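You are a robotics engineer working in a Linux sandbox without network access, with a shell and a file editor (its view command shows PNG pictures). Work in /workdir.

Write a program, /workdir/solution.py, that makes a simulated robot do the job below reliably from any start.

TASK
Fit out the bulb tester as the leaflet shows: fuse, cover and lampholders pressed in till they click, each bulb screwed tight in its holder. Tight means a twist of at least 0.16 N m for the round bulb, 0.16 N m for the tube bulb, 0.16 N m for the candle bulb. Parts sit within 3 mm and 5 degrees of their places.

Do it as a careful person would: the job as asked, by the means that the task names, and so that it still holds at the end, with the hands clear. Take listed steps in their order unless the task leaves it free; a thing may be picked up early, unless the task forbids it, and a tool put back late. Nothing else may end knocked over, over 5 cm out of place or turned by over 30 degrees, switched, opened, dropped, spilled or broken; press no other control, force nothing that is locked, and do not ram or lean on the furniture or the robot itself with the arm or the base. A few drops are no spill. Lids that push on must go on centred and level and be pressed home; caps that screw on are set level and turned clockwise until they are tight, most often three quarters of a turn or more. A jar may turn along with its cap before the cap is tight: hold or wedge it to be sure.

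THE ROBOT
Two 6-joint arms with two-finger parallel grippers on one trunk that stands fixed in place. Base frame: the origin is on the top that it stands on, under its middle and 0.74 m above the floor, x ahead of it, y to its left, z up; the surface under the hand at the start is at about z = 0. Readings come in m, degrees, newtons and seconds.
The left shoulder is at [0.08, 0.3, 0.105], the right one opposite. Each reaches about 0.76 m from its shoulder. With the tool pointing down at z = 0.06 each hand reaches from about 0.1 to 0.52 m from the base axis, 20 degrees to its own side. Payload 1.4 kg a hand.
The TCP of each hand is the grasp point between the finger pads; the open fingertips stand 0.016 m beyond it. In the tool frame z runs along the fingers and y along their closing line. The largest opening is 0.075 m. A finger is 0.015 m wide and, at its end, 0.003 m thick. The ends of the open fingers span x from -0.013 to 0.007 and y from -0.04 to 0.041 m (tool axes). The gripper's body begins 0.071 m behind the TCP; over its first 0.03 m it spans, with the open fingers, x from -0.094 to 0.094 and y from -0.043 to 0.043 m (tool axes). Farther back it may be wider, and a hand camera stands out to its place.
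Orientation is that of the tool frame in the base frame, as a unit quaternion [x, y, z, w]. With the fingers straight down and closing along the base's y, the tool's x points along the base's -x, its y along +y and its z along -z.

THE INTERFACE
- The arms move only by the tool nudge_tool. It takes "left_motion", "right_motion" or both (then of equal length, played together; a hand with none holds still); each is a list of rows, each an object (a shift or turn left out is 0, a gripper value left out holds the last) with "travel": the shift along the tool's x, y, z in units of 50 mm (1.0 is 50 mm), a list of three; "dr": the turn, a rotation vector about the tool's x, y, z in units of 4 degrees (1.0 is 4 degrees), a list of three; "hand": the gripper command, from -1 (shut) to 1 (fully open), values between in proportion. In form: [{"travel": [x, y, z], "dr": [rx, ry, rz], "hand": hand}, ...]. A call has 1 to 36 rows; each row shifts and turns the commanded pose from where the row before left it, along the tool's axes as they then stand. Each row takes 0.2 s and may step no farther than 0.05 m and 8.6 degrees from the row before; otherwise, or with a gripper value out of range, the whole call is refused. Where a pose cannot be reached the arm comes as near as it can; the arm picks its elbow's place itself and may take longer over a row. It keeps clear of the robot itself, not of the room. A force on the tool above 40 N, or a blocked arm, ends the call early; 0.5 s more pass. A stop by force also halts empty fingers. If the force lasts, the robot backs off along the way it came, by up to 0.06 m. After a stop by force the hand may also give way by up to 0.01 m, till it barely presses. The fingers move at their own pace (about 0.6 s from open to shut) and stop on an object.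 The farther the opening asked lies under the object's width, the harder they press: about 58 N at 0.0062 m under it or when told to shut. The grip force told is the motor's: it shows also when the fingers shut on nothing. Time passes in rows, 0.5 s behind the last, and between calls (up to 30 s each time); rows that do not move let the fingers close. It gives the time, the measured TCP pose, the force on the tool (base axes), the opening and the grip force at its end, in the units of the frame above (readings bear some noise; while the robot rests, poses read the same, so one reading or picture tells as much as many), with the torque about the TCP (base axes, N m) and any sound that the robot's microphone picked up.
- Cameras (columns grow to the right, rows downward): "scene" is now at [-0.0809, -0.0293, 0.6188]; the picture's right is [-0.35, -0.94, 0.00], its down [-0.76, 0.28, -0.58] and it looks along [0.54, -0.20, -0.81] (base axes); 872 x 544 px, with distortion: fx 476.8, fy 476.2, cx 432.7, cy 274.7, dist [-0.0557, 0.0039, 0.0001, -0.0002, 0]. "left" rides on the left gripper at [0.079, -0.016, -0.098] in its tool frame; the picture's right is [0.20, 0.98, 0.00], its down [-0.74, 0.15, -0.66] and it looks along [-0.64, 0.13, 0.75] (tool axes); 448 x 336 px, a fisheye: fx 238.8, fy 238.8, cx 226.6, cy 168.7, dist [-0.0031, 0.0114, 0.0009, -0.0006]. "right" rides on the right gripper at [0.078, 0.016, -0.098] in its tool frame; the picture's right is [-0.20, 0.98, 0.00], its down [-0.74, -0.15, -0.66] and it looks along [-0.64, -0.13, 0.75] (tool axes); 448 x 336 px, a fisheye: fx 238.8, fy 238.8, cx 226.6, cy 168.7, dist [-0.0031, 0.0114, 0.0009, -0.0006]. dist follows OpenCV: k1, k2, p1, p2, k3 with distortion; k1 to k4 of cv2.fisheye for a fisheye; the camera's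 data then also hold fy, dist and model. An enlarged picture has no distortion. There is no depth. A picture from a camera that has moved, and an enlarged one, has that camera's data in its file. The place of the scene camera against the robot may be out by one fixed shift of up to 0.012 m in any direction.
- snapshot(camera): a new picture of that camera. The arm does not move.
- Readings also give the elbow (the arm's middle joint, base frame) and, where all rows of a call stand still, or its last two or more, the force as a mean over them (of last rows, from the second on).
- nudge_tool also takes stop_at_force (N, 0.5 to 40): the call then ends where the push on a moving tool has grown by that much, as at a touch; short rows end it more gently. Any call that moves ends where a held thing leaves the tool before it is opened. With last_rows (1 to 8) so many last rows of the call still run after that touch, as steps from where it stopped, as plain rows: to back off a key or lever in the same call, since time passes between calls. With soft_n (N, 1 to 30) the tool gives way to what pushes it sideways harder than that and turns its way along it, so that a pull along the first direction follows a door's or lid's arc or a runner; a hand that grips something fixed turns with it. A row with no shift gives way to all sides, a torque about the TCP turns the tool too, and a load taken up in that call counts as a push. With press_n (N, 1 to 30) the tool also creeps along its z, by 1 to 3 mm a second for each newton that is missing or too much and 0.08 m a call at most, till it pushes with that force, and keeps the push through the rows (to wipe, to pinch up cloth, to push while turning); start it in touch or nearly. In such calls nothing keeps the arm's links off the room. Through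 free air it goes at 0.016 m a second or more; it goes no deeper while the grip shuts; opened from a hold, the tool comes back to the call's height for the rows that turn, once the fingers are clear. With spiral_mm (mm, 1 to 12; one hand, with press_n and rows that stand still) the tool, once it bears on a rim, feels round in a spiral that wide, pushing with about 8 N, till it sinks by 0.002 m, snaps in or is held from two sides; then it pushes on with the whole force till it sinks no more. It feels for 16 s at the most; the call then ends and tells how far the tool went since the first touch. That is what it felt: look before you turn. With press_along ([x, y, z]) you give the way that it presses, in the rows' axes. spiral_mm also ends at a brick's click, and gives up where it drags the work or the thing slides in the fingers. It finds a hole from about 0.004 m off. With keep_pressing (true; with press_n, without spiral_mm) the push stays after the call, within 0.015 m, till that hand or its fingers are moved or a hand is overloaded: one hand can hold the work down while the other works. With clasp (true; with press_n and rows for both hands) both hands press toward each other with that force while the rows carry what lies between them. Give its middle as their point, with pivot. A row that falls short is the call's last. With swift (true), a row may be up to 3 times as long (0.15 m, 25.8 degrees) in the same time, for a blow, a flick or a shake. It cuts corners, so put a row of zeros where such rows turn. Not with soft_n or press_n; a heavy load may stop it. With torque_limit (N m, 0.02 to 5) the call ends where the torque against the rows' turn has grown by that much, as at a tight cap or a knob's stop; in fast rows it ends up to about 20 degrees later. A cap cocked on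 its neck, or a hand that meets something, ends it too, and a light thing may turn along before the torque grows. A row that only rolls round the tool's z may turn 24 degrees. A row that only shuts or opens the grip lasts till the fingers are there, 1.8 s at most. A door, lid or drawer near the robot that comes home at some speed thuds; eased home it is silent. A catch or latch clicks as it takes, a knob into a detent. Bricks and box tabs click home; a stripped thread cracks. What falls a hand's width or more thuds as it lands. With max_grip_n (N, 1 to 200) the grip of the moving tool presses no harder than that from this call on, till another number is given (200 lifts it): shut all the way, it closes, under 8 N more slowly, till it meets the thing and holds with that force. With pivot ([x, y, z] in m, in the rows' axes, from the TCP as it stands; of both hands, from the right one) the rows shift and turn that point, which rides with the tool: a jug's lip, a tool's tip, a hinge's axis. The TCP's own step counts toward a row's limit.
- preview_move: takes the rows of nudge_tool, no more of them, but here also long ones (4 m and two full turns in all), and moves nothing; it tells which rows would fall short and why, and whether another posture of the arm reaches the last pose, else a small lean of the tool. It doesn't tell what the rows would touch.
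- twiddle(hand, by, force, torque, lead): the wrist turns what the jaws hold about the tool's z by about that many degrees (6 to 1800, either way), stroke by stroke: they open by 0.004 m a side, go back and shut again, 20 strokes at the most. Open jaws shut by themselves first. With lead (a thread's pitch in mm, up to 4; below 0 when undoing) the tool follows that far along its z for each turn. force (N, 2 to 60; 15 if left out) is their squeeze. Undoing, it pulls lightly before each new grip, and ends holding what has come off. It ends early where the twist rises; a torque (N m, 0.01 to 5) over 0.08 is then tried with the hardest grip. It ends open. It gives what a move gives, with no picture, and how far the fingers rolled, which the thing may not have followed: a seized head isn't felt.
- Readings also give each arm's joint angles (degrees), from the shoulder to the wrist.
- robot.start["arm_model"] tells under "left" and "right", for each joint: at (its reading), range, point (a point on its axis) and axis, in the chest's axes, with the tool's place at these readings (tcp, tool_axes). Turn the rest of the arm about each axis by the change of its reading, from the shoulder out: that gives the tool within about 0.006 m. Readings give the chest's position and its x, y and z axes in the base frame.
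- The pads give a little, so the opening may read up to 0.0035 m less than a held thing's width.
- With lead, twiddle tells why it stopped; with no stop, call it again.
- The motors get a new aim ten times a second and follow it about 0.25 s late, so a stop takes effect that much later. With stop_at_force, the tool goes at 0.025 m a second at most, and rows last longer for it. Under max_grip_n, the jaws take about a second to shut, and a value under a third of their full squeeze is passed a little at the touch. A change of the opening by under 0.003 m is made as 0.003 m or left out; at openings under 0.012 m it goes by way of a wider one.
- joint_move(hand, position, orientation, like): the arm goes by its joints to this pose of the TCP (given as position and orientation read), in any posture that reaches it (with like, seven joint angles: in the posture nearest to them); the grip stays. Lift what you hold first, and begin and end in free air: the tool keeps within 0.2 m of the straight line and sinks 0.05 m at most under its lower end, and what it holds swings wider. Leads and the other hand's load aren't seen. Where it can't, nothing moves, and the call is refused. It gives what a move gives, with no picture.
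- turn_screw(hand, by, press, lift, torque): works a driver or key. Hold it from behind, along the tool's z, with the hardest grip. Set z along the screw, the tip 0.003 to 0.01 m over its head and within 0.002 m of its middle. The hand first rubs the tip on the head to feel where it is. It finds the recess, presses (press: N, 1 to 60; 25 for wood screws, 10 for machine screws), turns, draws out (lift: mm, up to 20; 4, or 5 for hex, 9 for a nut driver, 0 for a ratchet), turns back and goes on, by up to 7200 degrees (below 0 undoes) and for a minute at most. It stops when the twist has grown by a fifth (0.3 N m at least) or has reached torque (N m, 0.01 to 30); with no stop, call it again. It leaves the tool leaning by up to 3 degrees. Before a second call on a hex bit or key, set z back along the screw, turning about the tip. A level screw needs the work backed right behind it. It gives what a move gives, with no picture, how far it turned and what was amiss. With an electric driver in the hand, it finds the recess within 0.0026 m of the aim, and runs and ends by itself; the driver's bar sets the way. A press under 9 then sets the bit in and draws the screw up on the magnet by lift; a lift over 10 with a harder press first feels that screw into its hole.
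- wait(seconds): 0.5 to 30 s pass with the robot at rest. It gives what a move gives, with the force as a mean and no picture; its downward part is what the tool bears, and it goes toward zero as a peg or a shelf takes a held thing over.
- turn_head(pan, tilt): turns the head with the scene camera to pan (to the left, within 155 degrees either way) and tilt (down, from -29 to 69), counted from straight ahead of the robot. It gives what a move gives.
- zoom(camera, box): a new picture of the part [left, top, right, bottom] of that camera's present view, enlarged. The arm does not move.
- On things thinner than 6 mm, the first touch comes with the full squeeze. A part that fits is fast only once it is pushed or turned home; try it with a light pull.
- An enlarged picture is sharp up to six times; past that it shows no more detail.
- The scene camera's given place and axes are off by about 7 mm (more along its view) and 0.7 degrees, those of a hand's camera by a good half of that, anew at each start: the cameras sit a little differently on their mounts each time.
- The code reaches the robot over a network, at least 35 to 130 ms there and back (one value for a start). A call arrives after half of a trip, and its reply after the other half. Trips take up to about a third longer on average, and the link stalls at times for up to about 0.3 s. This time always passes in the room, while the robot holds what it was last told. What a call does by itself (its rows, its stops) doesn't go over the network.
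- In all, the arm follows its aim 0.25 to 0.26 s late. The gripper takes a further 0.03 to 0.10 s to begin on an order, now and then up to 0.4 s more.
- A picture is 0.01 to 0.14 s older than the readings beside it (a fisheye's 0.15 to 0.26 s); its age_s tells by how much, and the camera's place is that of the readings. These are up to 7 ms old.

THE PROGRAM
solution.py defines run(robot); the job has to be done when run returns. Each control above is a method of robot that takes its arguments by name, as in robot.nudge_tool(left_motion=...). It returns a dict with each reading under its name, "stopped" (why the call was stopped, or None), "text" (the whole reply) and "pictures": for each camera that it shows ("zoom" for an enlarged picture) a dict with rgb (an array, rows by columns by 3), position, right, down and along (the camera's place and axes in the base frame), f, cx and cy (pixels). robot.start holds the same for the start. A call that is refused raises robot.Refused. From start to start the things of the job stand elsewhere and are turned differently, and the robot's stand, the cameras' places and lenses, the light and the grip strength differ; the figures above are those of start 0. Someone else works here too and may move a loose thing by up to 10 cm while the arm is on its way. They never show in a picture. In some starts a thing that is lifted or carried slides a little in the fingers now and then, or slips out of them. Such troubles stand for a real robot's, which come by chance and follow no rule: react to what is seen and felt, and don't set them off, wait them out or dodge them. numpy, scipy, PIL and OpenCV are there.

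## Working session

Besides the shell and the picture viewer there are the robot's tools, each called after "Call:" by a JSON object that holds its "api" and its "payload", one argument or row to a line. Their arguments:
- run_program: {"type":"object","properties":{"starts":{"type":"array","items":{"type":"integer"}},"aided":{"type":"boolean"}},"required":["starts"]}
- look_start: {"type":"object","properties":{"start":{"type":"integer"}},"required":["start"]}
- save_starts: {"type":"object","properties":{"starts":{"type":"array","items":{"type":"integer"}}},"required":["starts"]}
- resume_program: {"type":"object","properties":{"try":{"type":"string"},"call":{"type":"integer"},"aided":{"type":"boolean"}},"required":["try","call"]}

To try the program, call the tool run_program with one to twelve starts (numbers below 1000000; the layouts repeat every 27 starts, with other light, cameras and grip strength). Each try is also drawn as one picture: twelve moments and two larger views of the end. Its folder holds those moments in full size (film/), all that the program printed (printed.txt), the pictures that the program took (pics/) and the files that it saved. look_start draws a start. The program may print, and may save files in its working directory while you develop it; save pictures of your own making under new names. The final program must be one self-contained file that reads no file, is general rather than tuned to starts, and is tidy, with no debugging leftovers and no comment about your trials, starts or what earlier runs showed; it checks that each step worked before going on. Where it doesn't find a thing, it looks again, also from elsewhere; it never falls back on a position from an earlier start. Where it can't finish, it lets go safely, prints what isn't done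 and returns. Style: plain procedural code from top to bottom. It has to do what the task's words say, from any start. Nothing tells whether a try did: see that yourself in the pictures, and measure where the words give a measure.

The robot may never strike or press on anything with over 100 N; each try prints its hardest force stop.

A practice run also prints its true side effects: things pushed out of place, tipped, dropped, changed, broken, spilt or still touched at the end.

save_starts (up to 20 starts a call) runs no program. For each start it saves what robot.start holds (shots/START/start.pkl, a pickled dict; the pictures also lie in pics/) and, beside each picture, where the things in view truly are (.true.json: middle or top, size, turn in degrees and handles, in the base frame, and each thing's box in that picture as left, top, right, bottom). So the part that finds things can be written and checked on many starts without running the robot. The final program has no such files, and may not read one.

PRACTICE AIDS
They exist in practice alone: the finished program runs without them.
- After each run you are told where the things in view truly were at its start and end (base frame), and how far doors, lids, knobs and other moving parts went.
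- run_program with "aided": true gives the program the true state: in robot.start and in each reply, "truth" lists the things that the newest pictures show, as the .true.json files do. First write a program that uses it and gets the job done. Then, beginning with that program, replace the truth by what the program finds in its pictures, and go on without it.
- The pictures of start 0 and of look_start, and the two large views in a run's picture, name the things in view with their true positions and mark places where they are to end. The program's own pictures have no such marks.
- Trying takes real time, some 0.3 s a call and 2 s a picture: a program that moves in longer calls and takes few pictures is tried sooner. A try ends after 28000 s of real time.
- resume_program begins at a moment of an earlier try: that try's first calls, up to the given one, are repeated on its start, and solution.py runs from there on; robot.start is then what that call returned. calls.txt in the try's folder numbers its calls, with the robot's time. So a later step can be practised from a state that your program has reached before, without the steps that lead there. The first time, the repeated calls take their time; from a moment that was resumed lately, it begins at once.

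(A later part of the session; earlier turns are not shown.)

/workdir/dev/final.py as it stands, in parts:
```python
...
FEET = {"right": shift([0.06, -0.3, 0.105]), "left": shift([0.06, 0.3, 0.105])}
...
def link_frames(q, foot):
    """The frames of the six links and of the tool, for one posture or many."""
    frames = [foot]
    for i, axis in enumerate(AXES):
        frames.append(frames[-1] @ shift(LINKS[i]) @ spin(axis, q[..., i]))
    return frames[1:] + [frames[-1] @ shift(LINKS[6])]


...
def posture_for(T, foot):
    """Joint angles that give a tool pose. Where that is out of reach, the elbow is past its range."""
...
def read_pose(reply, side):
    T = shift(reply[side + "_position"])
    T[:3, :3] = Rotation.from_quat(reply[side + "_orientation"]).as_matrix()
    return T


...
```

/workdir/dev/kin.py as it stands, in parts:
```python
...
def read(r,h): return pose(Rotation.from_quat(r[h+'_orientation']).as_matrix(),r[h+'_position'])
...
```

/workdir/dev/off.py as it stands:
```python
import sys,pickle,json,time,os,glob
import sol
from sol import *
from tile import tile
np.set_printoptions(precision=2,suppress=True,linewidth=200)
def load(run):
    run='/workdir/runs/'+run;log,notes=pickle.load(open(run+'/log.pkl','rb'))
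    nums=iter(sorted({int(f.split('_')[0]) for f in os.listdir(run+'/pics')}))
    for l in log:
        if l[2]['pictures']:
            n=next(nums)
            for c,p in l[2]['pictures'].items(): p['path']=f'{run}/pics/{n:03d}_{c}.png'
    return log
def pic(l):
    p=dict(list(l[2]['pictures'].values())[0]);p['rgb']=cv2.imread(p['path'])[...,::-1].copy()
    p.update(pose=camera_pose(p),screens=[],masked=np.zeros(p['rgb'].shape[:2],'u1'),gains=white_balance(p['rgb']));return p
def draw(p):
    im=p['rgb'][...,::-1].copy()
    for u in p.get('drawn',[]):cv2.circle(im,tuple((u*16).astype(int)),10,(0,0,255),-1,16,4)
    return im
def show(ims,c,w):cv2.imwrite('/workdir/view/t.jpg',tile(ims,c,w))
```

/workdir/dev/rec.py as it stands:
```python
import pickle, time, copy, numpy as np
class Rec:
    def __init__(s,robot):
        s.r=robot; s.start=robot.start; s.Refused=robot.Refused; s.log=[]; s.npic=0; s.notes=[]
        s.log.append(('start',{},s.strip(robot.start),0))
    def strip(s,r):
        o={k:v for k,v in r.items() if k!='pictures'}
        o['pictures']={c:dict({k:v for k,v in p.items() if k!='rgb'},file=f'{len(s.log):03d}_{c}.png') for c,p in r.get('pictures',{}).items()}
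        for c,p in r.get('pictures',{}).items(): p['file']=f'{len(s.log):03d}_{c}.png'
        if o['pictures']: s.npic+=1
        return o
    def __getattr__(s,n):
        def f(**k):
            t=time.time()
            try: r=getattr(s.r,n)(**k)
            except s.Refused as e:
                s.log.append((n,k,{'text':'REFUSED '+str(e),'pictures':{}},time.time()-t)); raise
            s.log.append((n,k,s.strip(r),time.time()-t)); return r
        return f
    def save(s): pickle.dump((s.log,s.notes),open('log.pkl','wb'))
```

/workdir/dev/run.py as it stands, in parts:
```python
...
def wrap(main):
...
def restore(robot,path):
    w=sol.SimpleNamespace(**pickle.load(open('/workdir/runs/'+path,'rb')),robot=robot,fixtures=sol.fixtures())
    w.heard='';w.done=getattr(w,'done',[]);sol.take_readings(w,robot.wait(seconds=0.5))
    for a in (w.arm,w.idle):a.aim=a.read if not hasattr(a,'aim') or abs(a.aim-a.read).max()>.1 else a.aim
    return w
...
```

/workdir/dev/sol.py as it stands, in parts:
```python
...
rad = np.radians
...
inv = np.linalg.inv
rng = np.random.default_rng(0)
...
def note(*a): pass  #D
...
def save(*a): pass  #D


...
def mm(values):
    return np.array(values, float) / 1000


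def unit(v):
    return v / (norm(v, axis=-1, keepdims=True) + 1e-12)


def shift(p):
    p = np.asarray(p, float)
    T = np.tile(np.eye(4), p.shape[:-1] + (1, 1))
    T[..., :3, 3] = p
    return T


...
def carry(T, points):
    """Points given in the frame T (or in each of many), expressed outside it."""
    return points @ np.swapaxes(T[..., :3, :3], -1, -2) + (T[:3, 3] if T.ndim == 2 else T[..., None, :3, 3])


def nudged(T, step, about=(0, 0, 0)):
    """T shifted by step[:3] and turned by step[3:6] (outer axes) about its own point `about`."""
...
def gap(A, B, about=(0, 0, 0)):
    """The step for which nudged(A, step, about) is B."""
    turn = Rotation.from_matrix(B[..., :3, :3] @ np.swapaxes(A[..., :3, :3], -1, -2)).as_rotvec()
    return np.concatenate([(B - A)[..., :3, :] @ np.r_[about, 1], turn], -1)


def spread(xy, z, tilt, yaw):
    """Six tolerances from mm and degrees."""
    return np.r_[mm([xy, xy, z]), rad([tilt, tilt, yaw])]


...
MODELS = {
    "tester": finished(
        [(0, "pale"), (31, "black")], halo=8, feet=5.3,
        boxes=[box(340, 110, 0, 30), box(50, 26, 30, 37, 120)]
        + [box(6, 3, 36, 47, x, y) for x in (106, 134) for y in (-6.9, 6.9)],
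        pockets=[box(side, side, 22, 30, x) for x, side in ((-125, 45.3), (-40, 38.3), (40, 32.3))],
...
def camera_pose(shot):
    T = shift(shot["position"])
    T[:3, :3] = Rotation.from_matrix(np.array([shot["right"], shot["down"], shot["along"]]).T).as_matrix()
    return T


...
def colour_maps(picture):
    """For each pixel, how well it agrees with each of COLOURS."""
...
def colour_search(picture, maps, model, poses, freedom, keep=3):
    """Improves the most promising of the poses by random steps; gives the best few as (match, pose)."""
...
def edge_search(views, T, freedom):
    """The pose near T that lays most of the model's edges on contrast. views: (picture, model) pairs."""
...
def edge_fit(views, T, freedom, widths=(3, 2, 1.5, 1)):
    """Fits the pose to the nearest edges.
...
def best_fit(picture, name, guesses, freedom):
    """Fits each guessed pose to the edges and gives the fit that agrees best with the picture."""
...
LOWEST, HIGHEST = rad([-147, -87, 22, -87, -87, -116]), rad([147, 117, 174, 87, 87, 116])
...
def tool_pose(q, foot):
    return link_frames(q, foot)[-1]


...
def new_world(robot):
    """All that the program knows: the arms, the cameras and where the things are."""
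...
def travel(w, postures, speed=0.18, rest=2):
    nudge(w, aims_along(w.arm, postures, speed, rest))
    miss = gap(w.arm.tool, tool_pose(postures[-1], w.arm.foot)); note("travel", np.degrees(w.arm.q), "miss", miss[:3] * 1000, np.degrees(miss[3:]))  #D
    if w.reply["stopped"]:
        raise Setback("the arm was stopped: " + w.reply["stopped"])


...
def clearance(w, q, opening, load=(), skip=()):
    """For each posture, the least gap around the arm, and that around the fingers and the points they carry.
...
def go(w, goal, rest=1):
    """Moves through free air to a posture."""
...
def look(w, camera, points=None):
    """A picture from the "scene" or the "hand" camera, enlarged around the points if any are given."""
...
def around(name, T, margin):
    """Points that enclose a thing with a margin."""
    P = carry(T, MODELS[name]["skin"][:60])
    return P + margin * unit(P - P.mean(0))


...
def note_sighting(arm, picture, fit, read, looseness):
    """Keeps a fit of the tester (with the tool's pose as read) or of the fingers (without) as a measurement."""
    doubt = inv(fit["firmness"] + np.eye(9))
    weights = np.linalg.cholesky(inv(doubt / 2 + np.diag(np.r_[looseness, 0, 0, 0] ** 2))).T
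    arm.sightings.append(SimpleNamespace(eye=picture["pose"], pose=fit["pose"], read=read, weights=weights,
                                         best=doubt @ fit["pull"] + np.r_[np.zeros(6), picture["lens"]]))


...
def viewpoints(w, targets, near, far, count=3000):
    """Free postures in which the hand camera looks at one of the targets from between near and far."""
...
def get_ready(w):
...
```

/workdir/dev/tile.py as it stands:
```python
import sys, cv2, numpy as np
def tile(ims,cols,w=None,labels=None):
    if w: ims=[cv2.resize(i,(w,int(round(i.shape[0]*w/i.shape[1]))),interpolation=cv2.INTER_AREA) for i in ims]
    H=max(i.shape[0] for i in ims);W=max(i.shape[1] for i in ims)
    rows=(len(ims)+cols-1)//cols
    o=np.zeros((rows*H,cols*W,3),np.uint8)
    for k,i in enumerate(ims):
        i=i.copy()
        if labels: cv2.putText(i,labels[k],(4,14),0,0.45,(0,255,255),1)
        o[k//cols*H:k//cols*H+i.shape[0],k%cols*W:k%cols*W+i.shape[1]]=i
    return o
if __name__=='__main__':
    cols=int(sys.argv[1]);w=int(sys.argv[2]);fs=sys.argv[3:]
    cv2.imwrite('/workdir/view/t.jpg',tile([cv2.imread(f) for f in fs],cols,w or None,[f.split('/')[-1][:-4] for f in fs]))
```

```bash
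cd /workdir/dev; cat > c2.py <<'E'
from off import *
np.set_printoptions(precision=1,suppress=True,linewidth=220)
for run in ['049_start355','049_start300']:
    log=load(run);print(run)
    for i in list(range(3,95,6)):
        r=[l[2] for l in log[i:] if 'right_position' in l[2]][0]
        T=read_pose(r,'right');q=posture_for(T,FEET['right']);j=np.array(r['right_joint angles'])
        print(i,np.degrees(q),j,np.array(r['right_elbow'])*1000,(link_frames(q,FEET['right'])[2][:3,3]-r['right_elbow'])*1000)
E
OMP_NUM_THREADS=1 python c2.py
```

```text
049_start355
3 [ 0.4 26.7 74.  80.8 -0.4  0.3] [ 0.4 26.7  0.  74.  80.8 89.6  0.4] [ 199.1 -298.9  341. ] [-0.4 -0.1 -0.4]
9 [16.4 21.3 79.6 69.7 -2.4  3. ] [16.4 21.3  0.  79.6 69.8 87.7  3. ] [ 171.  -267.1  351. ] [ 0.2 -0.1 -0.3]
15 [16.4 21.3 79.6 69.7 -2.4  3. ] [16.4 21.3  0.  79.6 69.8 87.7  3. ] [ 171.  -267.1  351. ] [ 0.2 -0.1 -0.3]
21 [16.5 21.3 79.8 69.8 -2.4  3. ] [16.5 21.3  0.  79.8 69.7 87.5  2.9] [ 171.  -267.1  351. ] [ 0.1 -0.  -0.2]
27 [-18.7   9.5 115.2  61.8 -60.5  12.3] [-18.7   9.5   0.  115.2  61.8  29.5  12.2] [ 120.1 -320.1  364.9] [ 0.1 -0.2  0.3]
33 [-13.6 -20.6 152.4  18.2 -66.3  77.1] [-13.7 -20.6   0.  152.5  18.1  23.7  77. ] [ -11.  -283.   352.1] [ 0.3  0.2 -0.2]
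39 [ 17.5   4.2 119.7  40.5 -38.7  94.2] [ 17.5   4.2   0.  119.8  40.4  51.3  94.3] [  97.9 -288.   367.9] [-0.2 -0.1  0.2]
45 [ 41.6   7.5  95.4  62.   16.6 110.3] [ 41.6   7.5   0.   95.4  62.  106.5 110.3] [ 101.1 -264.1  367.2] [-0.5  0.2 -0.6]
51 [ 43.1 -46.3 149.2  21.6   0.4 105.8] [ 43.1 -46.4   0.  149.2  21.7  90.4 105.9] [ -64.9 -417.   287.1] [0.2 0.4 0.1]
57 [ 37.6  34.2  74.8  75.4  34.1 -81.5] [ 37.6  34.1   0.   74.9  75.2 124.1 -81.4] [ 193. -197.  324.] [ 0.2 -0.4 -0.7]
63 [  44.5   -5.1  105.2   59.3   18.8 -106.9] [  44.5   -5.     0.   105.1   59.4  108.8 -106.9] [  58.  -302.2  368.1] [-0.4 -0.1 -0.3]
69 [  64.5  -50.4  157.4   19.6   27.2 -110.2] [  64.5  -50.6    0.   157.6   19.5  117.1 -110.3] [ -18.9 -466.   273. ] [0.1 0.5 0.1]
75 [  64.4  -51.   157.9   18.8   26.9 -111. ] [  64.5  -51.1    0.   157.8   19.   117.  -110.9] [ -20.  -467.   270.9] [-0.1  0.1 -0.1]
81 [ 9.4 61.9 25.9 68.3 38.9 60.3] [  9.5  61.6   0.   26.5  68.  129.   60.3] [ 308.9 -258.1  230.8] [ 0.4 -0.4 -1.7]
87 [ 8.2 57.7 42.2 53.8 38.2 58. ] [  8.2  57.8   0.   42.   53.9 128.2  58. ] [ 301.  -264.9  245.9] [-0.5 -0.4  0. ]
93 [ 9.  58.5 39.1 58.3 38.2 59.4] [  9.   58.2   0.   39.7  58.  128.2  59.3] [ 301. -262.  244.] [ 0.9  0.2 -1.2]
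049_start300
3 [ 0.4 26.6 73.1 82.7 -0.5  0.3] [ 0.4 26.5  0.  73.1 82.7 89.5  0.3] [ 198.  -298.9  341. ] [-0.1 -0.1 -0. ]
9 [21.  23.4 80.  69.5  2.8  3.4] [21.  23.4  0.  80.1 69.4 92.8  3.5] [ 177.1 -255.   347.1] [-0.4 -0.2 -0.1]
15 [21.  23.4 80.  69.5  2.8  3.4] [21.  23.4  0.  80.1 69.4 92.8  3.5] [ 177.1 -255.   347.1] [-0.4 -0.2 -0.1]
21 [21.  23.5 80.  69.6  2.8  3.6] [21.1 23.5  0.  80.1 69.5 92.8  3.5] [ 177.1 -255.   347.1] [-0.2 -0.  -0.2]
27 [ 41.4 -12.2 113.5  61.1  -7.6 -14.1] [ 41.4 -12.3   0.  113.6  61.1  82.4 -14. ] [  32.9 -323.9  362.9] [ 0.3  0.2 -0.1]
33 [ 80.7  22.3 108.6  84.7  59.9 -34.7] [ 80.7  22.3   0.  108.6  84.7 149.9 -34.8] [  79.2 -182.1  348.7] [0.2 0.6 0.4]
39 [  46.2    9.1   92.    76.8   27.9 -110.1] [  46.2    9.1    0.    92.    76.8  117.9 -110.1] [ 103. -255.  366.] [-0.3 -0.5 -0.5]
45 [  27.9  -37.6  153.2   18.4   -7.4 -110.2] [  28.   -37.7    0.   153.1   18.6   82.7 -110. ] [ -65.1 -366.   313.9] [0.7 0.  0.2]
51 [  59.5  -28.2  143.5   30.7   27.3 -109. ] [  59.4  -28.3    0.   143.5   30.7  117.2 -109.1] [   6.8 -390.1  338.1] [-0.1 -0.2 -0.7]
57 [ 13.4  15.2  85.8  77.4 -21.7 108.8] [ 13.3  15.3   0.   85.7  77.5  68.3 108.7] [ 147.  -278.8  360. ] [-0.3 -0.6 -0.4]
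63 [ 52.   14.9  89.6  74.8  18.4 100.9] [ 52.   14.9   0.   89.6  74.8 108.5 100.9] [ 114.1 -231.1  360. ] [ 0.   0.4 -0.1]
69 [-12.7 -33.5 159.5   8.  -51.8  78.9] [-12.7 -33.6   0.  159.5   8.1  38.2  78.8] [ -63.1 -271.9  324.9] [ 0.5 -0.5  0. ]
75 [-12.6 -33.5 159.5   8.  -51.8  78.9] [-12.7 -33.6   0.  159.5   8.1  38.2  78.8] [ -63.1 -271.9  324.9] [ 0.6 -0.7  0.1]
81 [ 15.    9.7 114.1  58.7   0.4 105.8] [ 15.    9.8   0.  114.1  58.8  90.4 105.8] [ 123.1 -283.2  365. ] [-0.9 -0.1  0. ]
87 [-28.9   1.7 122.2  57.9   2.9 -17.3] [-28.8   1.6   0.  122.2  57.9  92.8 -17.4] [  84.1 -312.9  368.8] [ 0.2 -0.5 -0.1]
93 [-29.4   3.9 126.4  51.1   2.1 -17.9] [-29.4   3.9   0.  126.4  51.   92.1 -17.9] [  92.8 -319.   368.1] [0.2 0.4 0.1]
```

```bash
cd /workdir/dev; sed -n 74,78p ../runs/049_start355/calls.txt; cat > cal.py <<'E'
import sys; sys.path.insert(0,'/workdir/dev')
from run import *
from sol import *
def main(robot):
    w=new_world(robot);get_ready(w);arm=w.arm
    options = viewpoints(w, carry(w.things["tester"], mm([[x, 0, 30] for x in range(-100, 101, 20)])), 0.18, 0.36, 30000)
    sol.note(len(options),np.histogram(np.degrees(options[:,2]),[20,30,40,50,70,100,130,180])[0])
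    chosen=[]
    for lo,hi,n in ((130,175,4),(90,130,4),(65,90,4),(52,65,5),(42,52,5),(34,42,6),(26,34,6)):
        o=options[(options[:,2]>rad(lo))&(options[:,2]<rad(hi))]
        if not len(o): continue
        c=[o[0]]
        for _ in range(n-1): c.append(o[cdist(o,c,w=[4,6,2,1,1,.3]).min(1).argmax()])
        chosen+=c
    tester, model = w.things["tester"], MODELS["tester"]
    for q in chosen:
        try: go(w,q,rest=4)
        except Setback as e: sol.note(e);continue
        picture = look(w, "hand", around("tester", tester, 0.03))
        doubt = spread(10, 10, 1, 1)
        poses = nudged(tester, rng.normal(size=(1000, 6)) * doubt * 1.5, model["middle"])
        guesses = [tester]+[T for _, T in colour_search(picture, colour_maps(picture), model, poses, doubt, 4)]
        T = best_fit(picture, "tester", guesses, spread(4, 4, 1.5, 1.5))["pose"]
        halves = [model["skin"][side * model["skin"][:, X] > 0] * 1.05 for side in (1, -1)]
        views = [(look(w, "hand", carry(T, half)), model) for half in halves]
        fit = edge_fit(views, edge_search(views, T, spread(1, 1, 0.5, 0.5)), spread(5, 5, 2, 2))
        sol.note("EXTRA", np.degrees(arm.q), fit["share"], fit["count"], gap(tester, fit["pose"]) * 1000)
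        if fit["share"] > 0.65 and fit["count"] > 150:
            note_sighting(arm, picture, fit, camera_pose(picture) @ inv(arm.told_mount), spread(0.6, 0.6, 0.15, 0.15))
            arm.sightings[-1].joints=w.reply['right_joint angles']
    save(w,'end')
run=wrap(main)
E
cp cal.py ../solution.py
```

```text
74 136.3 s zoom
75 136.3 s zoom
76 139.2 s nudge_tool
77 146.4 s nudge_tool
78 147.6 s nudge_tool
```

Call:
{"api": "run_program", "payload": {
  "starts": [355,306,300,326],
  "aided": true
}}

```text
start 355: the program ran to its end; ended at 256 s after 150 calls; force stops 0; side effects: none; picture: runs/051_start355/film.png
truly, at the start (base frame, m): white lampholder middle [0.095, -0.074, 0.022], turned -116.0 degrees; round bulb middle [0.337, -0.249, 0.019], turned 110.0 degrees; black lampholder middle [0.202, 0.071, 0.022], turned -98.0 degrees; tube bulb middle [0.612, -0.426, 0.014], turned -144.0 degrees; brown lampholder middle [0.176, -0.195, 0.015], turned -12.0 degrees; candle bulb middle [0.381, -0.359, 0.017], turned 35.0 degrees; cartridge fuse middle [0.638, -0.317, 0.005], turned 29.0 degrees; fuse cover middle [0.315, -0.166, 0.014], turned -23.0 degrees; leaflet middle [0.54, 0.203, 0.133], turned -52.0 degrees; bulb block middle [0.509, -0.396, 0.012], turned -45.0 degrees; fuse cradle middle [0.566, -0.325, 0.012], turned -45.0 degrees
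truly, at the end (base frame, m): white lampholder middle [0.095, -0.074, 0.022], turned -116.0 degrees; round bulb middle [0.337, -0.249, 0.019], turned 110.0 degrees; black lampholder middle [0.202, 0.071, 0.022], turned -98.0 degrees; tube bulb middle [0.612, -0.426, 0.014], turned -144.0 degrees; brown lampholder middle [0.176, -0.195, 0.015], turned -12.0 degrees; candle bulb middle [0.381, -0.359, 0.017], turned 35.0 degrees; cartridge fuse middle [0.638, -0.317, 0.005], turned 29.0 degrees; fuse cover middle [0.315, -0.166, 0.014], turned -23.0 degrees; fuse cradle middle [0.566, -0.325, 0.012], turned -45.0 degrees; bulb block middle [0.509, -0.396, 0.012], turned -45.0 degrees; leaflet middle [0.54, 0.203, 0.133], turned -52.0 degrees

start 306: the program ran to its end; ended at 218 s after 127 calls; force stops 0; side effects: none; picture: runs/051_start306/film.png
truly, at the start (base frame, m): white lampholder middle [0.17, -0.234, 0.022], turned -133.0 degrees; round bulb middle [0.221, -0.759, 0.019], turned -97.0 degrees; black lampholder middle [0.206, -0.102, 0.022], turned 50.0 degrees; tube bulb middle [0.162, -0.36, 0.014], turned -148.0 degrees; brown lampholder middle [0.365, 0.169, 0.015], turned -46.0 degrees; candle bulb middle [0.247, -0.22, 0.017], turned -111.0 degrees; cartridge fuse middle [0.356, -0.497, 0.005], turned 8.0 degrees; fuse cover middle [0.486, -0.148, 0.014], turned -8.0 degrees; leaflet middle [0.528, -0.406, 0.133], turned -90.0 degrees; fuse cradle middle [0.375, -0.537, 0.012], turned -67.0 degrees; bulb block middle [0.23, -0.59, 0.012], turned -90.0 degrees
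truly, at the end (base frame, m): white lampholder middle [0.17, -0.234, 0.022], turned -133.0 degrees; round bulb middle [0.221, -0.759, 0.019], turned -97.0 degrees; black lampholder middle [0.206, -0.102, 0.022], turned 50.0 degrees; tube bulb middle [0.162, -0.36, 0.014], turned -148.0 degrees; brown lampholder middle [0.365, 0.169, 0.015], turned -46.0 degrees; candle bulb middle [0.247, -0.22, 0.017], turned -111.0 degrees; fuse cover middle [0.486, -0.148, 0.014], turned -8.0 degrees; leaflet middle [0.528, -0.406, 0.133], turned -90.0 degrees; fuse cradle middle [0.375, -0.537, 0.012], turned -67.0 degrees; bulb block middle [0.23, -0.59, 0.012], turned -90.0 degrees

start 300: the program ran to its end; ended at 223 s after 127 calls; force stops 0; side effects: none; picture: runs/051_start300/film.png
truly, at the start (base frame, m): white lampholder middle [0.163, -0.132, 0.022], turned -95.0 degrees; round bulb middle [0.414, -0.422, 0.019], turned -96.0 degrees; black lampholder middle [0.217, 0.153, 0.022], turned -98.0 degrees; tube bulb middle [0.636, -0.525, 0.014], turned 6.0 degrees; brown lampholder middle [0.271, -0.216, 0.015], turned 3.0 degrees; candle bulb middle [0.349, -0.309, 0.017], turned -53.0 degrees; cartridge fuse middle [0.344, -0.186, 0.005], turned 85.0 degrees; fuse cover middle [0.122, -0.011, 0.014], turned 35.0 degrees; bulb block middle [0.509, -0.396, 0.012], turned -45.0 degrees; fuse cradle middle [0.566, -0.325, 0.012], turned -45.0 degrees; leaflet middle [0.547, -0.031, 0.133], turned -43.0 degrees
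truly, at the end (base frame, m): white lampholder middle [0.163, -0.132, 0.022], turned -95.0 degrees; round bulb middle [0.414, -0.422, 0.019], turned -96.0 degrees; black lampholder middle [0.217, 0.153, 0.022], turned -98.0 degrees; brown lampholder middle [0.271, -0.216, 0.015], turned 3.0 degrees; candle bulb middle [0.349, -0.309, 0.017], turned -53.0 degrees; cartridge fuse middle [0.344, -0.186, 0.005], turned 85.0 degrees; fuse cover middle [0.122, -0.011, 0.014], turned 35.0 degrees; leaflet middle [0.547, -0.031, 0.133], turned -43.0 degrees; fuse cradle middle [0.566, -0.325, 0.012], turned -45.0 degrees

start 326: the program ran to its end; ended at 227 s after 129 calls; force stops 0; side effects: none; picture: runs/051_start326/film.png
truly, at the start (base frame, m): white lampholder middle [0.296, 0.077, 0.022], turned -129.0 degrees; round bulb middle [0.164, -0.235, 0.019], turned -160.0 degrees; black lampholder middle [0.201, 0.109, 0.022], turned 10.0 degrees; tube bulb middle [0.24, -0.197, 0.014], turned -120.0 degrees; brown lampholder middle [0.108, 0.045, 0.015], turned -94.0 degrees; candle bulb middle [0.457, -0.559, 0.017], turned -74.0 degrees; cartridge fuse middle [0.342, -0.291, 0.005], turned -23.0 degrees; fuse cover middle [0.35, -0.008, 0.014], turned -5.0 degrees; fuse cradle middle [0.495, -0.325, 0.012], turned -45.0 degrees; bulb block middle [0.438, -0.396, 0.012], turned -45.0 degrees; leaflet middle [0.562, 0.085, 0.133], turned -57.0 degrees
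truly, at the end (base frame, m): white lampholder middle [0.296, 0.077, 0.022], turned -129.0 degrees; round bulb middle [0.164, -0.235, 0.019], turned -160.0 degrees; black lampholder middle [0.201, 0.109, 0.022], turned 10.0 degrees; tube bulb middle [0.24, -0.197, 0.014], turned -120.0 degrees; brown lampholder middle [0.108, 0.045, 0.015], turned -94.0 degrees; candle bulb middle [0.457, -0.559, 0.017], turned -74.0 degrees; cartridge fuse middle [0.342, -0.291, 0.005], turned -23.0 degrees; fuse cover middle [0.35, -0.008, 0.014], turned -5.0 degrees; leaflet middle [0.562, 0.085, 0.133], turned -57.0 degrees; fuse cradle middle [0.495, -0.325, 0.012], turned -45.0 degrees
```

```bash
cd /workdir/dev; cp versions/final_050.py ../solution.py; ls -d ../runs/051*; grep EXTRA ../runs/051_start355/notes.txt | cut -d']' -f2- | cut -c1-150
```

```text
../runs/051_start300
../runs/051_start306
../runs/051_start326
../runs/051_start355
 EXTRA [-29.65 -12.32 135.37  55.7  -68.73  88.73] 0.924 668 [ 0.68 -0.18 -0.35 -0.64 -3.33 -1.31]
 EXTRA [113.65 -38.45 148.32  77.24  71.1  -83.79] 0.875 865 [ 8.31  6.05 -0.18  3.68 -7.18 13.96]
 EXTRA [ 22.86 -47.5  139.73  45.29  12.76 -97.88] 0.867 777 [ 1.07 -1.64 -0.72 -3.39  0.29 -2.99]
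 EXTRA [ 58.69  -1.66 131.56  40.24  64.03 -89.09] 0.794 620 [ 0.48  0.93  0.41  3.72 -0.99  3.15]
 EXTRA [ 19.31  -2.38 112.35  47.39  -3.71 101.93] 0.918 709 [-0.14 -0.22  0.27  2.56  1.02 -0.7 ]
 EXTRA [  95.81  -22.35  129.36   65.57   58.81 -106.01] 0.907 923 [ 0.82  2.   -0.89  8.97  0.75  1.71]
 EXTRA [ 62.54  28.68  92.31  85.92  57.96 -85.03] 0.714 495 [ 0.67 -1.71 -0.66  0.26  0.11 -3.31]
 EXTRA [ 28.55 -39.57 125.2   60.66   1.28 -99.3 ] 0.878 701 [ 0.66 -1.14 -1.13 -0.9  -1.02 -1.89]
 EXTRA [ 31.19  14.64  81.75  81.8  -19.37  69.81] 0.857 729 [-0.9   1.18 -0.82  1.98 -0.01  0.31]
 EXTRA [  73.2    17.99   89.08   81.85   35.31 -105.95] 0.819 666 [-0.29  0.6  -0.19  5.68 -0.91  1.1 ]
 EXTRA [-28.53  25.33  89.72  80.93 -60.27 107.06] 0.849 718 [-0.1   0.09  0.36 -0.34  1.   -4.32]
 EXTRA [  0.06   4.08  81.1   84.62  -8.54 -86.96] 0.851 697 [-0.39  0.54 -1.04 -2.09 -0.74  2.43]
 EXTRA [14.83 27.07 63.84 85.83 -5.19 93.94] 0.87 641 [ 0.11  1.03  0.09  5.31 -3.97  2.07]
 EXTRA [ -0.04  39.66  64.42  86.31 -26.29  61.79] 0.881 691 [ 0.01 -0.62  0.58 -1.19  2.31 -2.43]
 EXTRA [ 22.57  15.53  64.79  86.31  -2.16 108.89] 0.834 755 [-0.39  0.67 -0.11  5.08 -4.45  1.57]
 EXTRA [  5.39  35.58  63.5   85.88 -17.84  46.57] 0.917 663 [ 0.06 -0.8   0.33 -0.46  0.76 -3.31]
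 EXTRA [14.43 28.68 63.08 86.2  -5.89 93.93] 0.867 667 [ 0.35  0.86  0.46  5.57 -4.31  0.63]
```

```bash
cd /workdir/dev; tail -1 ../runs/051_start355/calls.txt; cat > cal2.py <<'E'
import sys; sys.path.insert(0,'/workdir/dev')
from run import *
from sol import *
def main(robot):
    w=new_world(robot);get_ready(w);arm=w.arm
    sol.LOWEST[2]=rad(14)
    targets=np.array([w.things[n][:3,3] for n in ("bulb block",)])
    options = viewpoints(w, targets, 0.14, 0.26, 60000)
    sol.note(len(options),np.histogram(np.degrees(options[:,2]),[18,24,30,40,50,70,100,130,180])[0])
    chosen=[]
    for lo,hi,n in ((90,130,4),(65,90,4),(55,65,3),(48,55,3),(42,48,3),(36,42,3),(30,36,3),(24,30,3),(18,24,3)):
        o=options[(options[:,2]>rad(lo))&(options[:,2]<rad(hi))]
        if not len(o): continue
        c=[o[0]]
        for _ in range(n-1): c.append(o[cdist(o,c,w=[4,6,2,1,1,.3]).min(1).argmax()])
        chosen+=c
    for q in chosen:
        try: go(w,q,rest=4)
        except Setback as e: sol.note(e);continue
        for name in ("bulb block","fuse cradle","tester"):
            T0,model=w.things[name],MODELS[name]
            x,y,z=carry(inv(arm.tool@arm.told_mount),carry(T0,model['middle']))
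            if z<0 or abs(x)>0.8*z or abs(y)>0.6*z: continue
            picture = look(w, "hand", around(name, T0, 0.025))
            doubt = spread(8, 5, 0.5, 0.5)
            poses = nudged(T0, rng.normal(size=(600, 6)) * doubt * 1.5, model["middle"])
            guesses = [T0]+[T for _, T in colour_search(picture, colour_maps(picture), model, poses, doubt, 4)]
            T = best_fit(picture, name, guesses, spread(4, 4, 1, 1))["pose"]
            views=[(picture,model)]
            fit = edge_fit(views, edge_search(views, T, spread(1, 1, 0.5, 0.5)), spread(5, 5, 2, 2))
            sol.note("EXTRA", name, np.degrees(arm.q).round(), fit["share"], fit["count"], (gap(T0, fit["pose"],model['middle']) * 1000).round(1))
            if fit["share"] > 0.7 and fit["count"] > 80:
                note_sighting(arm, picture, fit, camera_pose(picture) @ inv(arm.told_mount), spread(0.6, 0.6, 0.3, 0.3))
                arm.sightings[-1].joints=w.reply['right_joint angles'];arm.sightings[-1].name=name
    save(w,'end')
run=wrap(main)
E
cp cal2.py ../solution.py
```

```text
150 255.6 s zoom
```

Call:
{"api": "run_program", "payload": {
  "starts": [355,300,169],
  "aided": true
}}

```text
start 355: the program ran to its end; ended at 217 s after 123 calls; force stops 0; side effects: none; picture: runs/052_start355/film.png
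truly, at the start (base frame, m): white lampholder middle [0.095, -0.074, 0.022], turned -116.0 degrees; round bulb middle [0.337, -0.249, 0.019], turned 110.0 degrees; black lampholder middle [0.202, 0.071, 0.022], turned -98.0 degrees; tube bulb middle [0.612, -0.426, 0.014], turned -144.0 degrees; brown lampholder middle [0.176, -0.195, 0.015], turned -12.0 degrees; candle bulb middle [0.381, -0.359, 0.017], turned 35.0 degrees; cartridge fuse middle [0.638, -0.317, 0.005], turned 29.0 degrees; fuse cover middle [0.315, -0.166, 0.014], turned -23.0 degrees; leaflet middle [0.54, 0.203, 0.133], turned -52.0 degrees; bulb block middle [0.509, -0.396, 0.012], turned -45.0 degrees; fuse cradle middle [0.566, -0.325, 0.012], turned -45.0 degrees
truly, at the end (base frame, m): white lampholder middle [0.095, -0.074, 0.022], turned -116.0 degrees; round bulb middle [0.337, -0.249, 0.019], turned 110.0 degrees; black lampholder middle [0.202, 0.071, 0.022], turned -98.0 degrees; tube bulb middle [0.612, -0.426, 0.014], turned -144.0 degrees; brown lampholder middle [0.176, -0.195, 0.015], turned -12.0 degrees; candle bulb middle [0.381, -0.359, 0.017], turned 35.0 degrees; cartridge fuse middle [0.638, -0.317, 0.005], turned 29.0 degrees; fuse cover middle [0.315, -0.166, 0.014], turned -23.0 degrees; bulb block middle [0.509, -0.396, 0.012], turned -45.0 degrees; fuse cradle middle [0.566, -0.325, 0.012], turned -45.0 degrees

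start 300: the program ran to its end; ended at 222 s after 122 calls; force stops 0; side effects: none; picture: runs/052_start300/film.png
truly, at the start (base frame, m): white lampholder middle [0.163, -0.132, 0.022], turned -95.0 degrees; round bulb middle [0.414, -0.422, 0.019], turned -96.0 degrees; black lampholder middle [0.217, 0.153, 0.022], turned -98.0 degrees; tube bulb middle [0.636, -0.525, 0.014], turned 6.0 degrees; brown lampholder middle [0.271, -0.216, 0.015], turned 3.0 degrees; candle bulb middle [0.349, -0.309, 0.017], turned -53.0 degrees; cartridge fuse middle [0.344, -0.186, 0.005], turned 85.0 degrees; fuse cover middle [0.122, -0.011, 0.014], turned 35.0 degrees; bulb block middle [0.509, -0.396, 0.012], turned -45.0 degrees; fuse cradle middle [0.566, -0.325, 0.012], turned -45.0 degrees; leaflet middle [0.547, -0.031, 0.133], turned -43.0 degrees
truly, at the end (base frame, m): white lampholder middle [0.163, -0.132, 0.022], turned -95.0 degrees; round bulb middle [0.414, -0.422, 0.019], turned -96.0 degrees; black lampholder middle [0.217, 0.153, 0.022], turned -98.0 degrees; tube bulb middle [0.636, -0.525, 0.014], turned 6.0 degrees; brown lampholder middle [0.271, -0.216, 0.015], turned 3.0 degrees; candle bulb middle [0.349, -0.309, 0.017], turned -53.0 degrees; cartridge fuse middle [0.344, -0.186, 0.005], turned 85.0 degrees; fuse cover middle [0.122, -0.011, 0.014], turned 35.0 degrees; fuse cradle middle [0.566, -0.325, 0.012], turned -45.0 degrees; bulb block middle [0.509, -0.396, 0.012], turned -45.0 degrees; leaflet middle [0.547, -0.031, 0.133], turned -43.0 degrees

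start 169: the program ran to its end; ended at 286 s after 142 calls; force stops 0; side effects: none; picture: runs/052_start169/film.png
truly, at the start (base frame, m): white lampholder middle [0.256, 0.029, 0.022], turned -33.0 degrees; round bulb middle [0.717, -0.492, 0.019], turned 58.0 degrees; black lampholder middle [0.329, -0.234, 0.022], turned -149.0 degrees; tube bulb middle [0.5, -0.549, 0.014], turned -130.0 degrees; brown lampholder middle [0.099, 0.015, 0.015], turned 116.0 degrees; candle bulb middle [0.77, -0.38, 0.017], turned 35.0 degrees; cartridge fuse middle [0.636, -0.325, 0.005], turned -63.0 degrees; fuse cover middle [0.254, -0.144, 0.014], turned -135.0 degrees; leaflet middle [0.53, 0.082, 0.133], turned -59.0 degrees; bulb block middle [0.544, -0.431, 0.012], turned -45.0 degrees; fuse cradle middle [0.587, -0.352, 0.012], turned -51.0 degrees
truly, at the end (base frame, m): white lampholder middle [0.256, 0.029, 0.022], turned -33.0 degrees; round bulb middle [0.717, -0.492, 0.019], turned 58.0 degrees; black lampholder middle [0.329, -0.234, 0.022], turned -149.0 degrees; tube bulb middle [0.5, -0.549, 0.014], turned -130.0 degrees; brown lampholder middle [0.099, 0.015, 0.015], turned 116.0 degrees; candle bulb middle [0.77, -0.38, 0.017], turned 35.0 degrees; cartridge fuse middle [0.636, -0.325, 0.005], turned -63.0 degrees; fuse cover middle [0.254, -0.144, 0.014], turned -135.0 degrees; fuse cradle middle [0.587, -0.352, 0.012], turned -51.0 degrees; bulb block middle [0.544, -0.431, 0.012], turned -45.0 degrees
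```

```bash
cd /workdir/dev; cp versions/final_050.py ../solution.py; for s in 355 300; do echo $s; grep "EXTRA bulb" ../runs/052_start$s/notes.txt | cut -d']' -f2- | cut -c18-150; done
```

```text
355
 [-27.  15. 103.  43. -24. 110.] 1 98 [ -1.6  -1.    0.3 -17.4  16.2  -1.1]
 [  13.    9.  121.   28.   46. -108.] 1 182 [ -0.9   0.6  -0.3  14.5 -19.4   1.6]
 [ -25.   17.   96.   54.  -18. -103.] 1 144 [-0.  -0.1 -0.6 11.  -4.4  4.8]
 [  3.  18.  92.  60.  22. -14.] 0.989 174 [-0.1  0.4 -0.5  3.  -6.5  1.6]
 [  1.  28.  78.  69.  23. -93.] 0.911 133 [  0.1  -1.2  -1.7  60.5 -59.3  -1.3]
 [-45.  48.  67.  83. -56.  90.] 0.983 172 [-1.4 -0.4  0.1  7.9 -4.3 -0.1]
 [-10.  22.  87.  58.   5. 113.] 1 157 [-0.8  0.6  0.2 -9.8 -0.5  5.7]
 [-35.  23.  91.  62. -37. -23.] 1 210 [-0.2 -0.1  0.1  3.1 -9.6 -3.1]
 [-18.  38.  58.  83. -11.  33.] 0.912 146 [-0.1  1.   0.7  5.8 -3.1  3.3]
 [  12.   45.   63.   85.   44. -104.] 0.978 174 [-0.8  0.4  0.2 -3.4  9.4  1.2]
 [ -21.   41.   56.   86.  -11. -108.] 1 143 [ 0.7 -0.4  0.1 12.8 -9.2  2.7]
 [-32.  48.  55.  85. -33.  86.] 1 97 [-1.2 -1.   0.9  0.1 -3.4 -1.9]
 [  -1.   44.   54.   87.   22. -109.] 1 108 [ -0.3   0.8   1.   10.2 -12.1   3.1]
 [-1. 40. 55. 86. 15. 55.] 0.943 198 [ 0.6 -0.9  0.4 -3.8 -2.6  2.4]
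300
 [-14.  17.  92.  54.  -6. -24.] 1 179 [ 0.4  1.1 -1.  10.3 -8.8 -4. ]
 [-24.   0. 127.  14. -22. 100.] 0.973 142 [-0.5  0.4 -0.5  8.3 -4.  -2.9]
 [-41.  31.  92.  51. -53. 106.] 1 153 [-0.1  0.5 -1.4 13.3  1.8  0.6]
 [  13.   17.  110.   35.   44. -104.] 0.989 177 [  0.3   2.2  -0.8  24.7 -26.5   2.4]
 [-17.  29.  76.  64.  -9.  69.] 0.89 162 [ -1.6  -0.7  -2.3 -55.7  50.3  -0.9]
 [  12.   43.   66.   78.   41. -100.] 0.953 161 [ -1.3   1.5  -1.3 -37.8  33.1   3.3]
 [ -20.   23.   86.   59.  -12. -107.] 1 153 [-0.2  1.5 -0.7 14.7 -1.   4.5]
 [-39.  49.  66.  75. -53.  76.] 0.993 152 [-1.5  1.1 -0.7 13.5  4.7 -0.6]
 [-36.  46.  65.  75. -44.  82.] 0.957 157 [-0.9  3.  -0.7 10.2  2.4  3.3]
 [ 11.  41.  63.  80.  39. -97.] 1 170 [-0.3  2.  -0.1 13.1 -1.8  2. ]
 [  2.  42.  57.  79.  23. 111.] 1 161 [-1.4 -1.2 -0.2 -7.5  0.1  5.7]
 [-12.  43.  55.  79.  -3. -45.] 1 160 [ -0.3   1.2  -0.7   8.6 -13.2  -5.6]
 [-15.  41.  53.  80.  -5. 113.] 0.994 164 [-1.   0.4 -0.2  0.2  4.1 -2.4]
 [ 3. 44. 53. 81. 23. 73.] 0.967 203 [-0.5  0.8 -0.5 -2.2  0.7  5.6]
```

```bash
cd /workdir/dev; cat > cal3.py <<'E'
import sys; sys.path.insert(0,'/workdir/dev')
from run import *
from sol import *
def main(robot):
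    t=robot.start['time_s'];s=355 if t<220 else 300
    w=restore(robot,f'052_start{s}/state_end.pkl');arm=w.arm
    sol.LOWEST[2]=rad(14)
    for swing,q6 in ((-10,0),(-25,70)):
      q0=rad([swing,62,18,72,-20*(q6>0),q6]);T1=tool_pose(q0,arm.foot)
      wr=link_frames(q0,arm.foot);u=unit(wr[3][:3,3]-wr[1][:3,3])
      qs=posture_for(shift(np.outer(-mm([60,45,35,28,22,17,13,9,6,3,1.5,0]),u))@T1,arm.foot)
      sol.note(np.degrees(qs[[0,-1]]),clearance(w,qs,0.075).min(1))
      qs=qs[qs[:,3]<rad(85)]
      go(w,qs[0],rest=4)
      for q in qs:
        travel(w,np.linspace(arm.q,q,10),0.05,4)
        for name in ("bulb block","fuse cradle","tube bulb"):
            T0,model=w.things[name],MODELS[name]
            x,y,z=carry(inv(arm.tool@arm.told_mount),carry(T0,model['middle']))
            if z<0 or abs(x)>0.8*z or abs(y)>0.6*z: continue
            picture = look(w, "hand", around(name, T0, 0.025))
            guesses = shift(np.outer(mm(np.arange(-12,20,2)),u))@T0
            T = best_fit(picture, name, guesses, spread(2, 2, .1, .1))["pose"]
            views=[(picture,model)]
            fit = edge_fit(views, edge_search(views, T, spread(1, 1, 0.1, 0.1)), spread(5, 5, .2, .2))
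            sol.note("EXTRA", name, np.degrees(arm.q).round(1), np.degrees(arm.read[2]), np.degrees(arm.aim[2]),fit["share"], fit["count"], (gap(T0, fit["pose"],model['middle']) * 1000).round(1))
run=wrap(main)
E
cp cal3.py ../solution.py
```

```text
(no output)
```

Call:
{"api": "resume_program", "payload": {
  "try": "052_start355",
  "call": 123,
  "aided": true
}}

```text
start 355: the program ran to its end; ended at 217 s after 0 calls; force stops 0; side effects: none; picture: runs/053_start355/film.png
truly, at the start (base frame, m): white lampholder middle [0.095, -0.074, 0.022], turned -116.0 degrees; round bulb middle [0.337, -0.249, 0.019], turned 110.0 degrees; black lampholder middle [0.202, 0.071, 0.022], turned -98.0 degrees; tube bulb middle [0.612, -0.426, 0.014], turned -144.0 degrees; brown lampholder middle [0.176, -0.195, 0.015], turned -12.0 degrees; candle bulb middle [0.381, -0.359, 0.017], turned 35.0 degrees; cartridge fuse middle [0.638, -0.317, 0.005], turned 29.0 degrees; fuse cover middle [0.315, -0.166, 0.014], turned -23.0 degrees; leaflet middle [0.54, 0.203, 0.133], turned -52.0 degrees; bulb block middle [0.509, -0.396, 0.012], turned -45.0 degrees; fuse cradle middle [0.566, -0.325, 0.012], turned -45.0 degrees
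truly, at the end (base frame, m): white lampholder middle [0.095, -0.074, 0.022], turned -116.0 degrees; round bulb middle [0.337, -0.249, 0.019], turned 110.0 degrees; black lampholder middle [0.202, 0.071, 0.022], turned -98.0 degrees; tube bulb middle [0.612, -0.426, 0.014], turned -144.0 degrees; brown lampholder middle [0.176, -0.195, 0.015], turned -12.0 degrees; candle bulb middle [0.381, -0.359, 0.017], turned 35.0 degrees; cartridge fuse middle [0.638, -0.317, 0.005], turned 29.0 degrees; fuse cover middle [0.315, -0.166, 0.014], turned -23.0 degrees; bulb block middle [0.509, -0.396, 0.012], turned -45.0 degrees; fuse cradle middle [0.566, -0.325, 0.012], turned -45.0 degrees
Traceback (most recent call last):
  File "/workdir/dev/run.py", line 21, in run
    try: main(R)
         ~~~~^^^
  File "solution.py", line 6, in main
    w=restore(robot,f'052_start{s}/state_end.pkl');arm=w.arm
  File "/workdir/dev/run.py", line 30, in restore
    w=sol.SimpleNamespace(**pickle.load(open('/workdir/runs/'+path,'rb')),robot=robot,fixtures=sol.fixtures())
                                        ~~~~^^^^^^^^^^^^^^^^^^^^^^^^^^^^
FileNotFoundError: [Errno 2] No such file or directory: '/workdir/runs/052_start355/state_end.pkl'
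```

Call:
{"api": "resume_program", "payload": {
  "try": "052_start300",
  "call": 122,
  "aided": true
}}

```text
start 300: the program ran to its end; ended at 222 s after 0 calls; force stops 0; side effects: none; picture: runs/054_start300/film.png
truly, at the start (base frame, m): white lampholder middle [0.163, -0.132, 0.022], turned -95.0 degrees; round bulb middle [0.414, -0.422, 0.019], turned -96.0 degrees; black lampholder middle [0.217, 0.153, 0.022], turned -98.0 degrees; tube bulb middle [0.636, -0.525, 0.014], turned 6.0 degrees; brown lampholder middle [0.271, -0.216, 0.015], turned 3.0 degrees; candle bulb middle [0.349, -0.309, 0.017], turned -53.0 degrees; cartridge fuse middle [0.344, -0.186, 0.005], turned 85.0 degrees; fuse cover middle [0.122, -0.011, 0.014], turned 35.0 degrees; bulb block middle [0.509, -0.396, 0.012], turned -45.0 degrees; fuse cradle middle [0.566, -0.325, 0.012], turned -45.0 degrees; leaflet middle [0.547, -0.031, 0.133], turned -43.0 degrees
truly, at the end (base frame, m): white lampholder middle [0.163, -0.132, 0.022], turned -95.0 degrees; round bulb middle [0.414, -0.422, 0.019], turned -96.0 degrees; black lampholder middle [0.217, 0.153, 0.022], turned -98.0 degrees; tube bulb middle [0.636, -0.525, 0.014], turned 6.0 degrees; brown lampholder middle [0.271, -0.216, 0.015], turned 3.0 degrees; candle bulb middle [0.349, -0.309, 0.017], turned -53.0 degrees; cartridge fuse middle [0.344, -0.186, 0.005], turned 85.0 degrees; fuse cover middle [0.122, -0.011, 0.014], turned 35.0 degrees; fuse cradle middle [0.566, -0.325, 0.012], turned -45.0 degrees; bulb block middle [0.509, -0.396, 0.012], turned -45.0 degrees; leaflet middle [0.547, -0.031, 0.133], turned -43.0 degrees
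Traceback (most recent call last):
  File "/workdir/dev/run.py", line 21, in run
    try: main(R)
         ~~~~^^^
  File "solution.py", line 6, in main
    w=restore(robot,f'052_start{s}/state_end.pkl');arm=w.arm
  File "/workdir/dev/run.py", line 30, in restore
    w=sol.SimpleNamespace(**pickle.load(open('/workdir/runs/'+path,'rb')),robot=robot,fixtures=sol.fixtures())
                                        ~~~~^^^^^^^^^^^^^^^^^^^^^^^^^^^^
FileNotFoundError: [Errno 2] No such file or directory: '/workdir/runs/052_start300/state_end.pkl'
```

```bash
cd /workdir/dev; cp versions/final_050.py ../solution.py; for d in ../runs/05[34]_*; do echo $d; for n in "bulb block" "fuse cradle" "tube bulb"; do grep -c "EXTRA $n" $d/notes.txt; done; grep "EXTRA bulb" $d/notes.txt | cut -d']' -f2- | cut -c18-130; done
```

```text
../runs/053_start355
0
0
0
../runs/054_start300
0
0
0
```

```bash
cd /workdir/dev; grep SAVED ../runs/049_start300/notes.txt | head -3; sed -n 75,78p ../runs/049_start300/calls.txt; sed -i "s|t=robot.start\['time_s'\];s=355 if t<220 else 300|s=355 if robot.start['right_joint angles'][0]>30 else 300|; s|f'052_start{s}/state_end.pkl'|f'049_start{s}/state_'+{355:'75',300:'NN'}[s]+'.pkl'|" cal3.py; n=$(grep SAVED ../runs/049_start300/notes.txt | sed -n 2p | awk '{print $NF}'); sed -i "s/NN/$n/" cal3.py; sed -n 4,7p cal3.py; cp cal3.py ../solution.py
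```

```text
[0 0s r5] SAVED 0
[75 134s r330] SAVED 75
[124 204s r409] SAVED 124
75 135.0 s zoom
76 136.9 s nudge_tool
77 140.9 s nudge_tool
78 142.0 s nudge_tool
def main(robot):
    s=355 if robot.start['right_joint angles'][0]>30 else 300
    w=restore(robot,f'049_start{s}/state_'+{355:'75',300:'75'}[s]+'.pkl');arm=w.arm
    sol.LOWEST[2]=rad(14)
```

Call:
{"api": "resume_program", "payload": {
  "try": "049_start355",
  "call": 75,
  "aided": true
}}

```text
start 355: the program ran to its end; ended at 216 s after 52 calls; force stops 0; side effects: none; picture: runs/055_start355/film.png
truly, at the start (base frame, m): white lampholder middle [0.095, -0.074, 0.022], turned -116.0 degrees; round bulb middle [0.337, -0.249, 0.019], turned 110.0 degrees; black lampholder middle [0.202, 0.071, 0.022], turned -98.0 degrees; tube bulb middle [0.612, -0.426, 0.014], turned -144.0 degrees; brown lampholder middle [0.176, -0.195, 0.015], turned -12.0 degrees; candle bulb middle [0.381, -0.359, 0.017], turned 35.0 degrees; cartridge fuse middle [0.638, -0.317, 0.005], turned 29.0 degrees; fuse cover middle [0.315, -0.166, 0.014], turned -23.0 degrees; leaflet middle [0.54, 0.203, 0.133], turned -52.0 degrees; bulb block middle [0.509, -0.396, 0.012], turned -45.0 degrees; fuse cradle middle [0.566, -0.325, 0.012], turned -45.0 degrees
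truly, at the end (base frame, m): white lampholder middle [0.095, -0.074, 0.022], turned -116.0 degrees; round bulb middle [0.337, -0.249, 0.019], turned 110.0 degrees; black lampholder middle [0.202, 0.071, 0.022], turned -98.0 degrees; tube bulb middle [0.612, -0.426, 0.014], turned -144.0 degrees; brown lampholder middle [0.176, -0.195, 0.015], turned -12.0 degrees; candle bulb middle [0.381, -0.359, 0.017], turned 35.0 degrees; cartridge fuse middle [0.638, -0.317, 0.005], turned 29.0 degrees; fuse cover middle [0.315, -0.166, 0.014], turned -23.0 degrees; bulb block middle [0.509, -0.396, 0.012], turned -45.0 degrees; fuse cradle middle [0.566, -0.325, 0.012], turned -45.0 degrees
```

Call:
{"api": "resume_program", "payload": {
  "try": "049_start300",
  "call": 75,
  "aided": true
}}

```text
start 300: the program ran to its end; ended at 212 s after 55 calls; force stops 0; side effects: none; picture: runs/056_start300/film.png
truly, at the start (base frame, m): white lampholder middle [0.163, -0.132, 0.022], turned -95.0 degrees; round bulb middle [0.414, -0.422, 0.019], turned -96.0 degrees; black lampholder middle [0.217, 0.153, 0.022], turned -98.0 degrees; tube bulb middle [0.636, -0.525, 0.014], turned 6.0 degrees; brown lampholder middle [0.271, -0.216, 0.015], turned 3.0 degrees; candle bulb middle [0.349, -0.309, 0.017], turned -53.0 degrees; cartridge fuse middle [0.344, -0.186, 0.005], turned 85.0 degrees; fuse cover middle [0.122, -0.011, 0.014], turned 35.0 degrees; bulb block middle [0.509, -0.396, 0.012], turned -45.0 degrees; fuse cradle middle [0.566, -0.325, 0.012], turned -45.0 degrees; leaflet middle [0.547, -0.031, 0.133], turned -43.0 degrees
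truly, at the end (base frame, m): white lampholder middle [0.163, -0.132, 0.022], turned -95.0 degrees; round bulb middle [0.414, -0.422, 0.019], turned -96.0 degrees; black lampholder middle [0.217, 0.153, 0.022], turned -98.0 degrees; tube bulb middle [0.636, -0.525, 0.014], turned 6.0 degrees; brown lampholder middle [0.271, -0.216, 0.015], turned 3.0 degrees; candle bulb middle [0.349, -0.309, 0.017], turned -53.0 degrees; cartridge fuse middle [0.344, -0.186, 0.005], turned 85.0 degrees; fuse cover middle [0.122, -0.011, 0.014], turned 35.0 degrees; bulb block middle [0.509, -0.396, 0.012], turned -45.0 degrees; fuse cradle middle [0.566, -0.325, 0.012], turned -45.0 degrees; leaflet middle [0.547, -0.031, 0.133], turned -43.0 degrees
```

```bash
cd /workdir/dev; cp versions/final_050.py ../solution.py; for d in ../runs/05[56]_*; do echo $d; for n in "bulb block" "fuse cradle" "tube bulb"; do grep -c "EXTRA $n" $d/notes.txt; done; grep "EXTRA bulb" $d/notes.txt | cut -d']' -f2- | cut -c18-130; done
```

```text
../runs/055_start355
1
0
24
 [-25.   36.   69.9  45.3 -20.1  70. ] 69.9 70.2 0.908 79 [-0.7 -1.2 -0.1 -0.4 -0.6 -2.1]
../runs/056_start300
3
1
24
 [-25.1  37.   69.3  45.9 -20.3  69.9] 69.1 68.8 1 73 [-1.3 -0.1  0.2 -0.3 -0.3 -1.8]
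 [-25.2  39.7  62.4  49.4 -20.3  69.9] 62.2 61.6 1 72 [-1.7 -0.3 -0.3 -0.2  0.2 -1.7]
 [-25.   43.1  56.5  52.  -19.6  70.2] 56.4 55.6 1 95 [-1.3  1.  -0.5 -0.6  0.8 -0.6]
```

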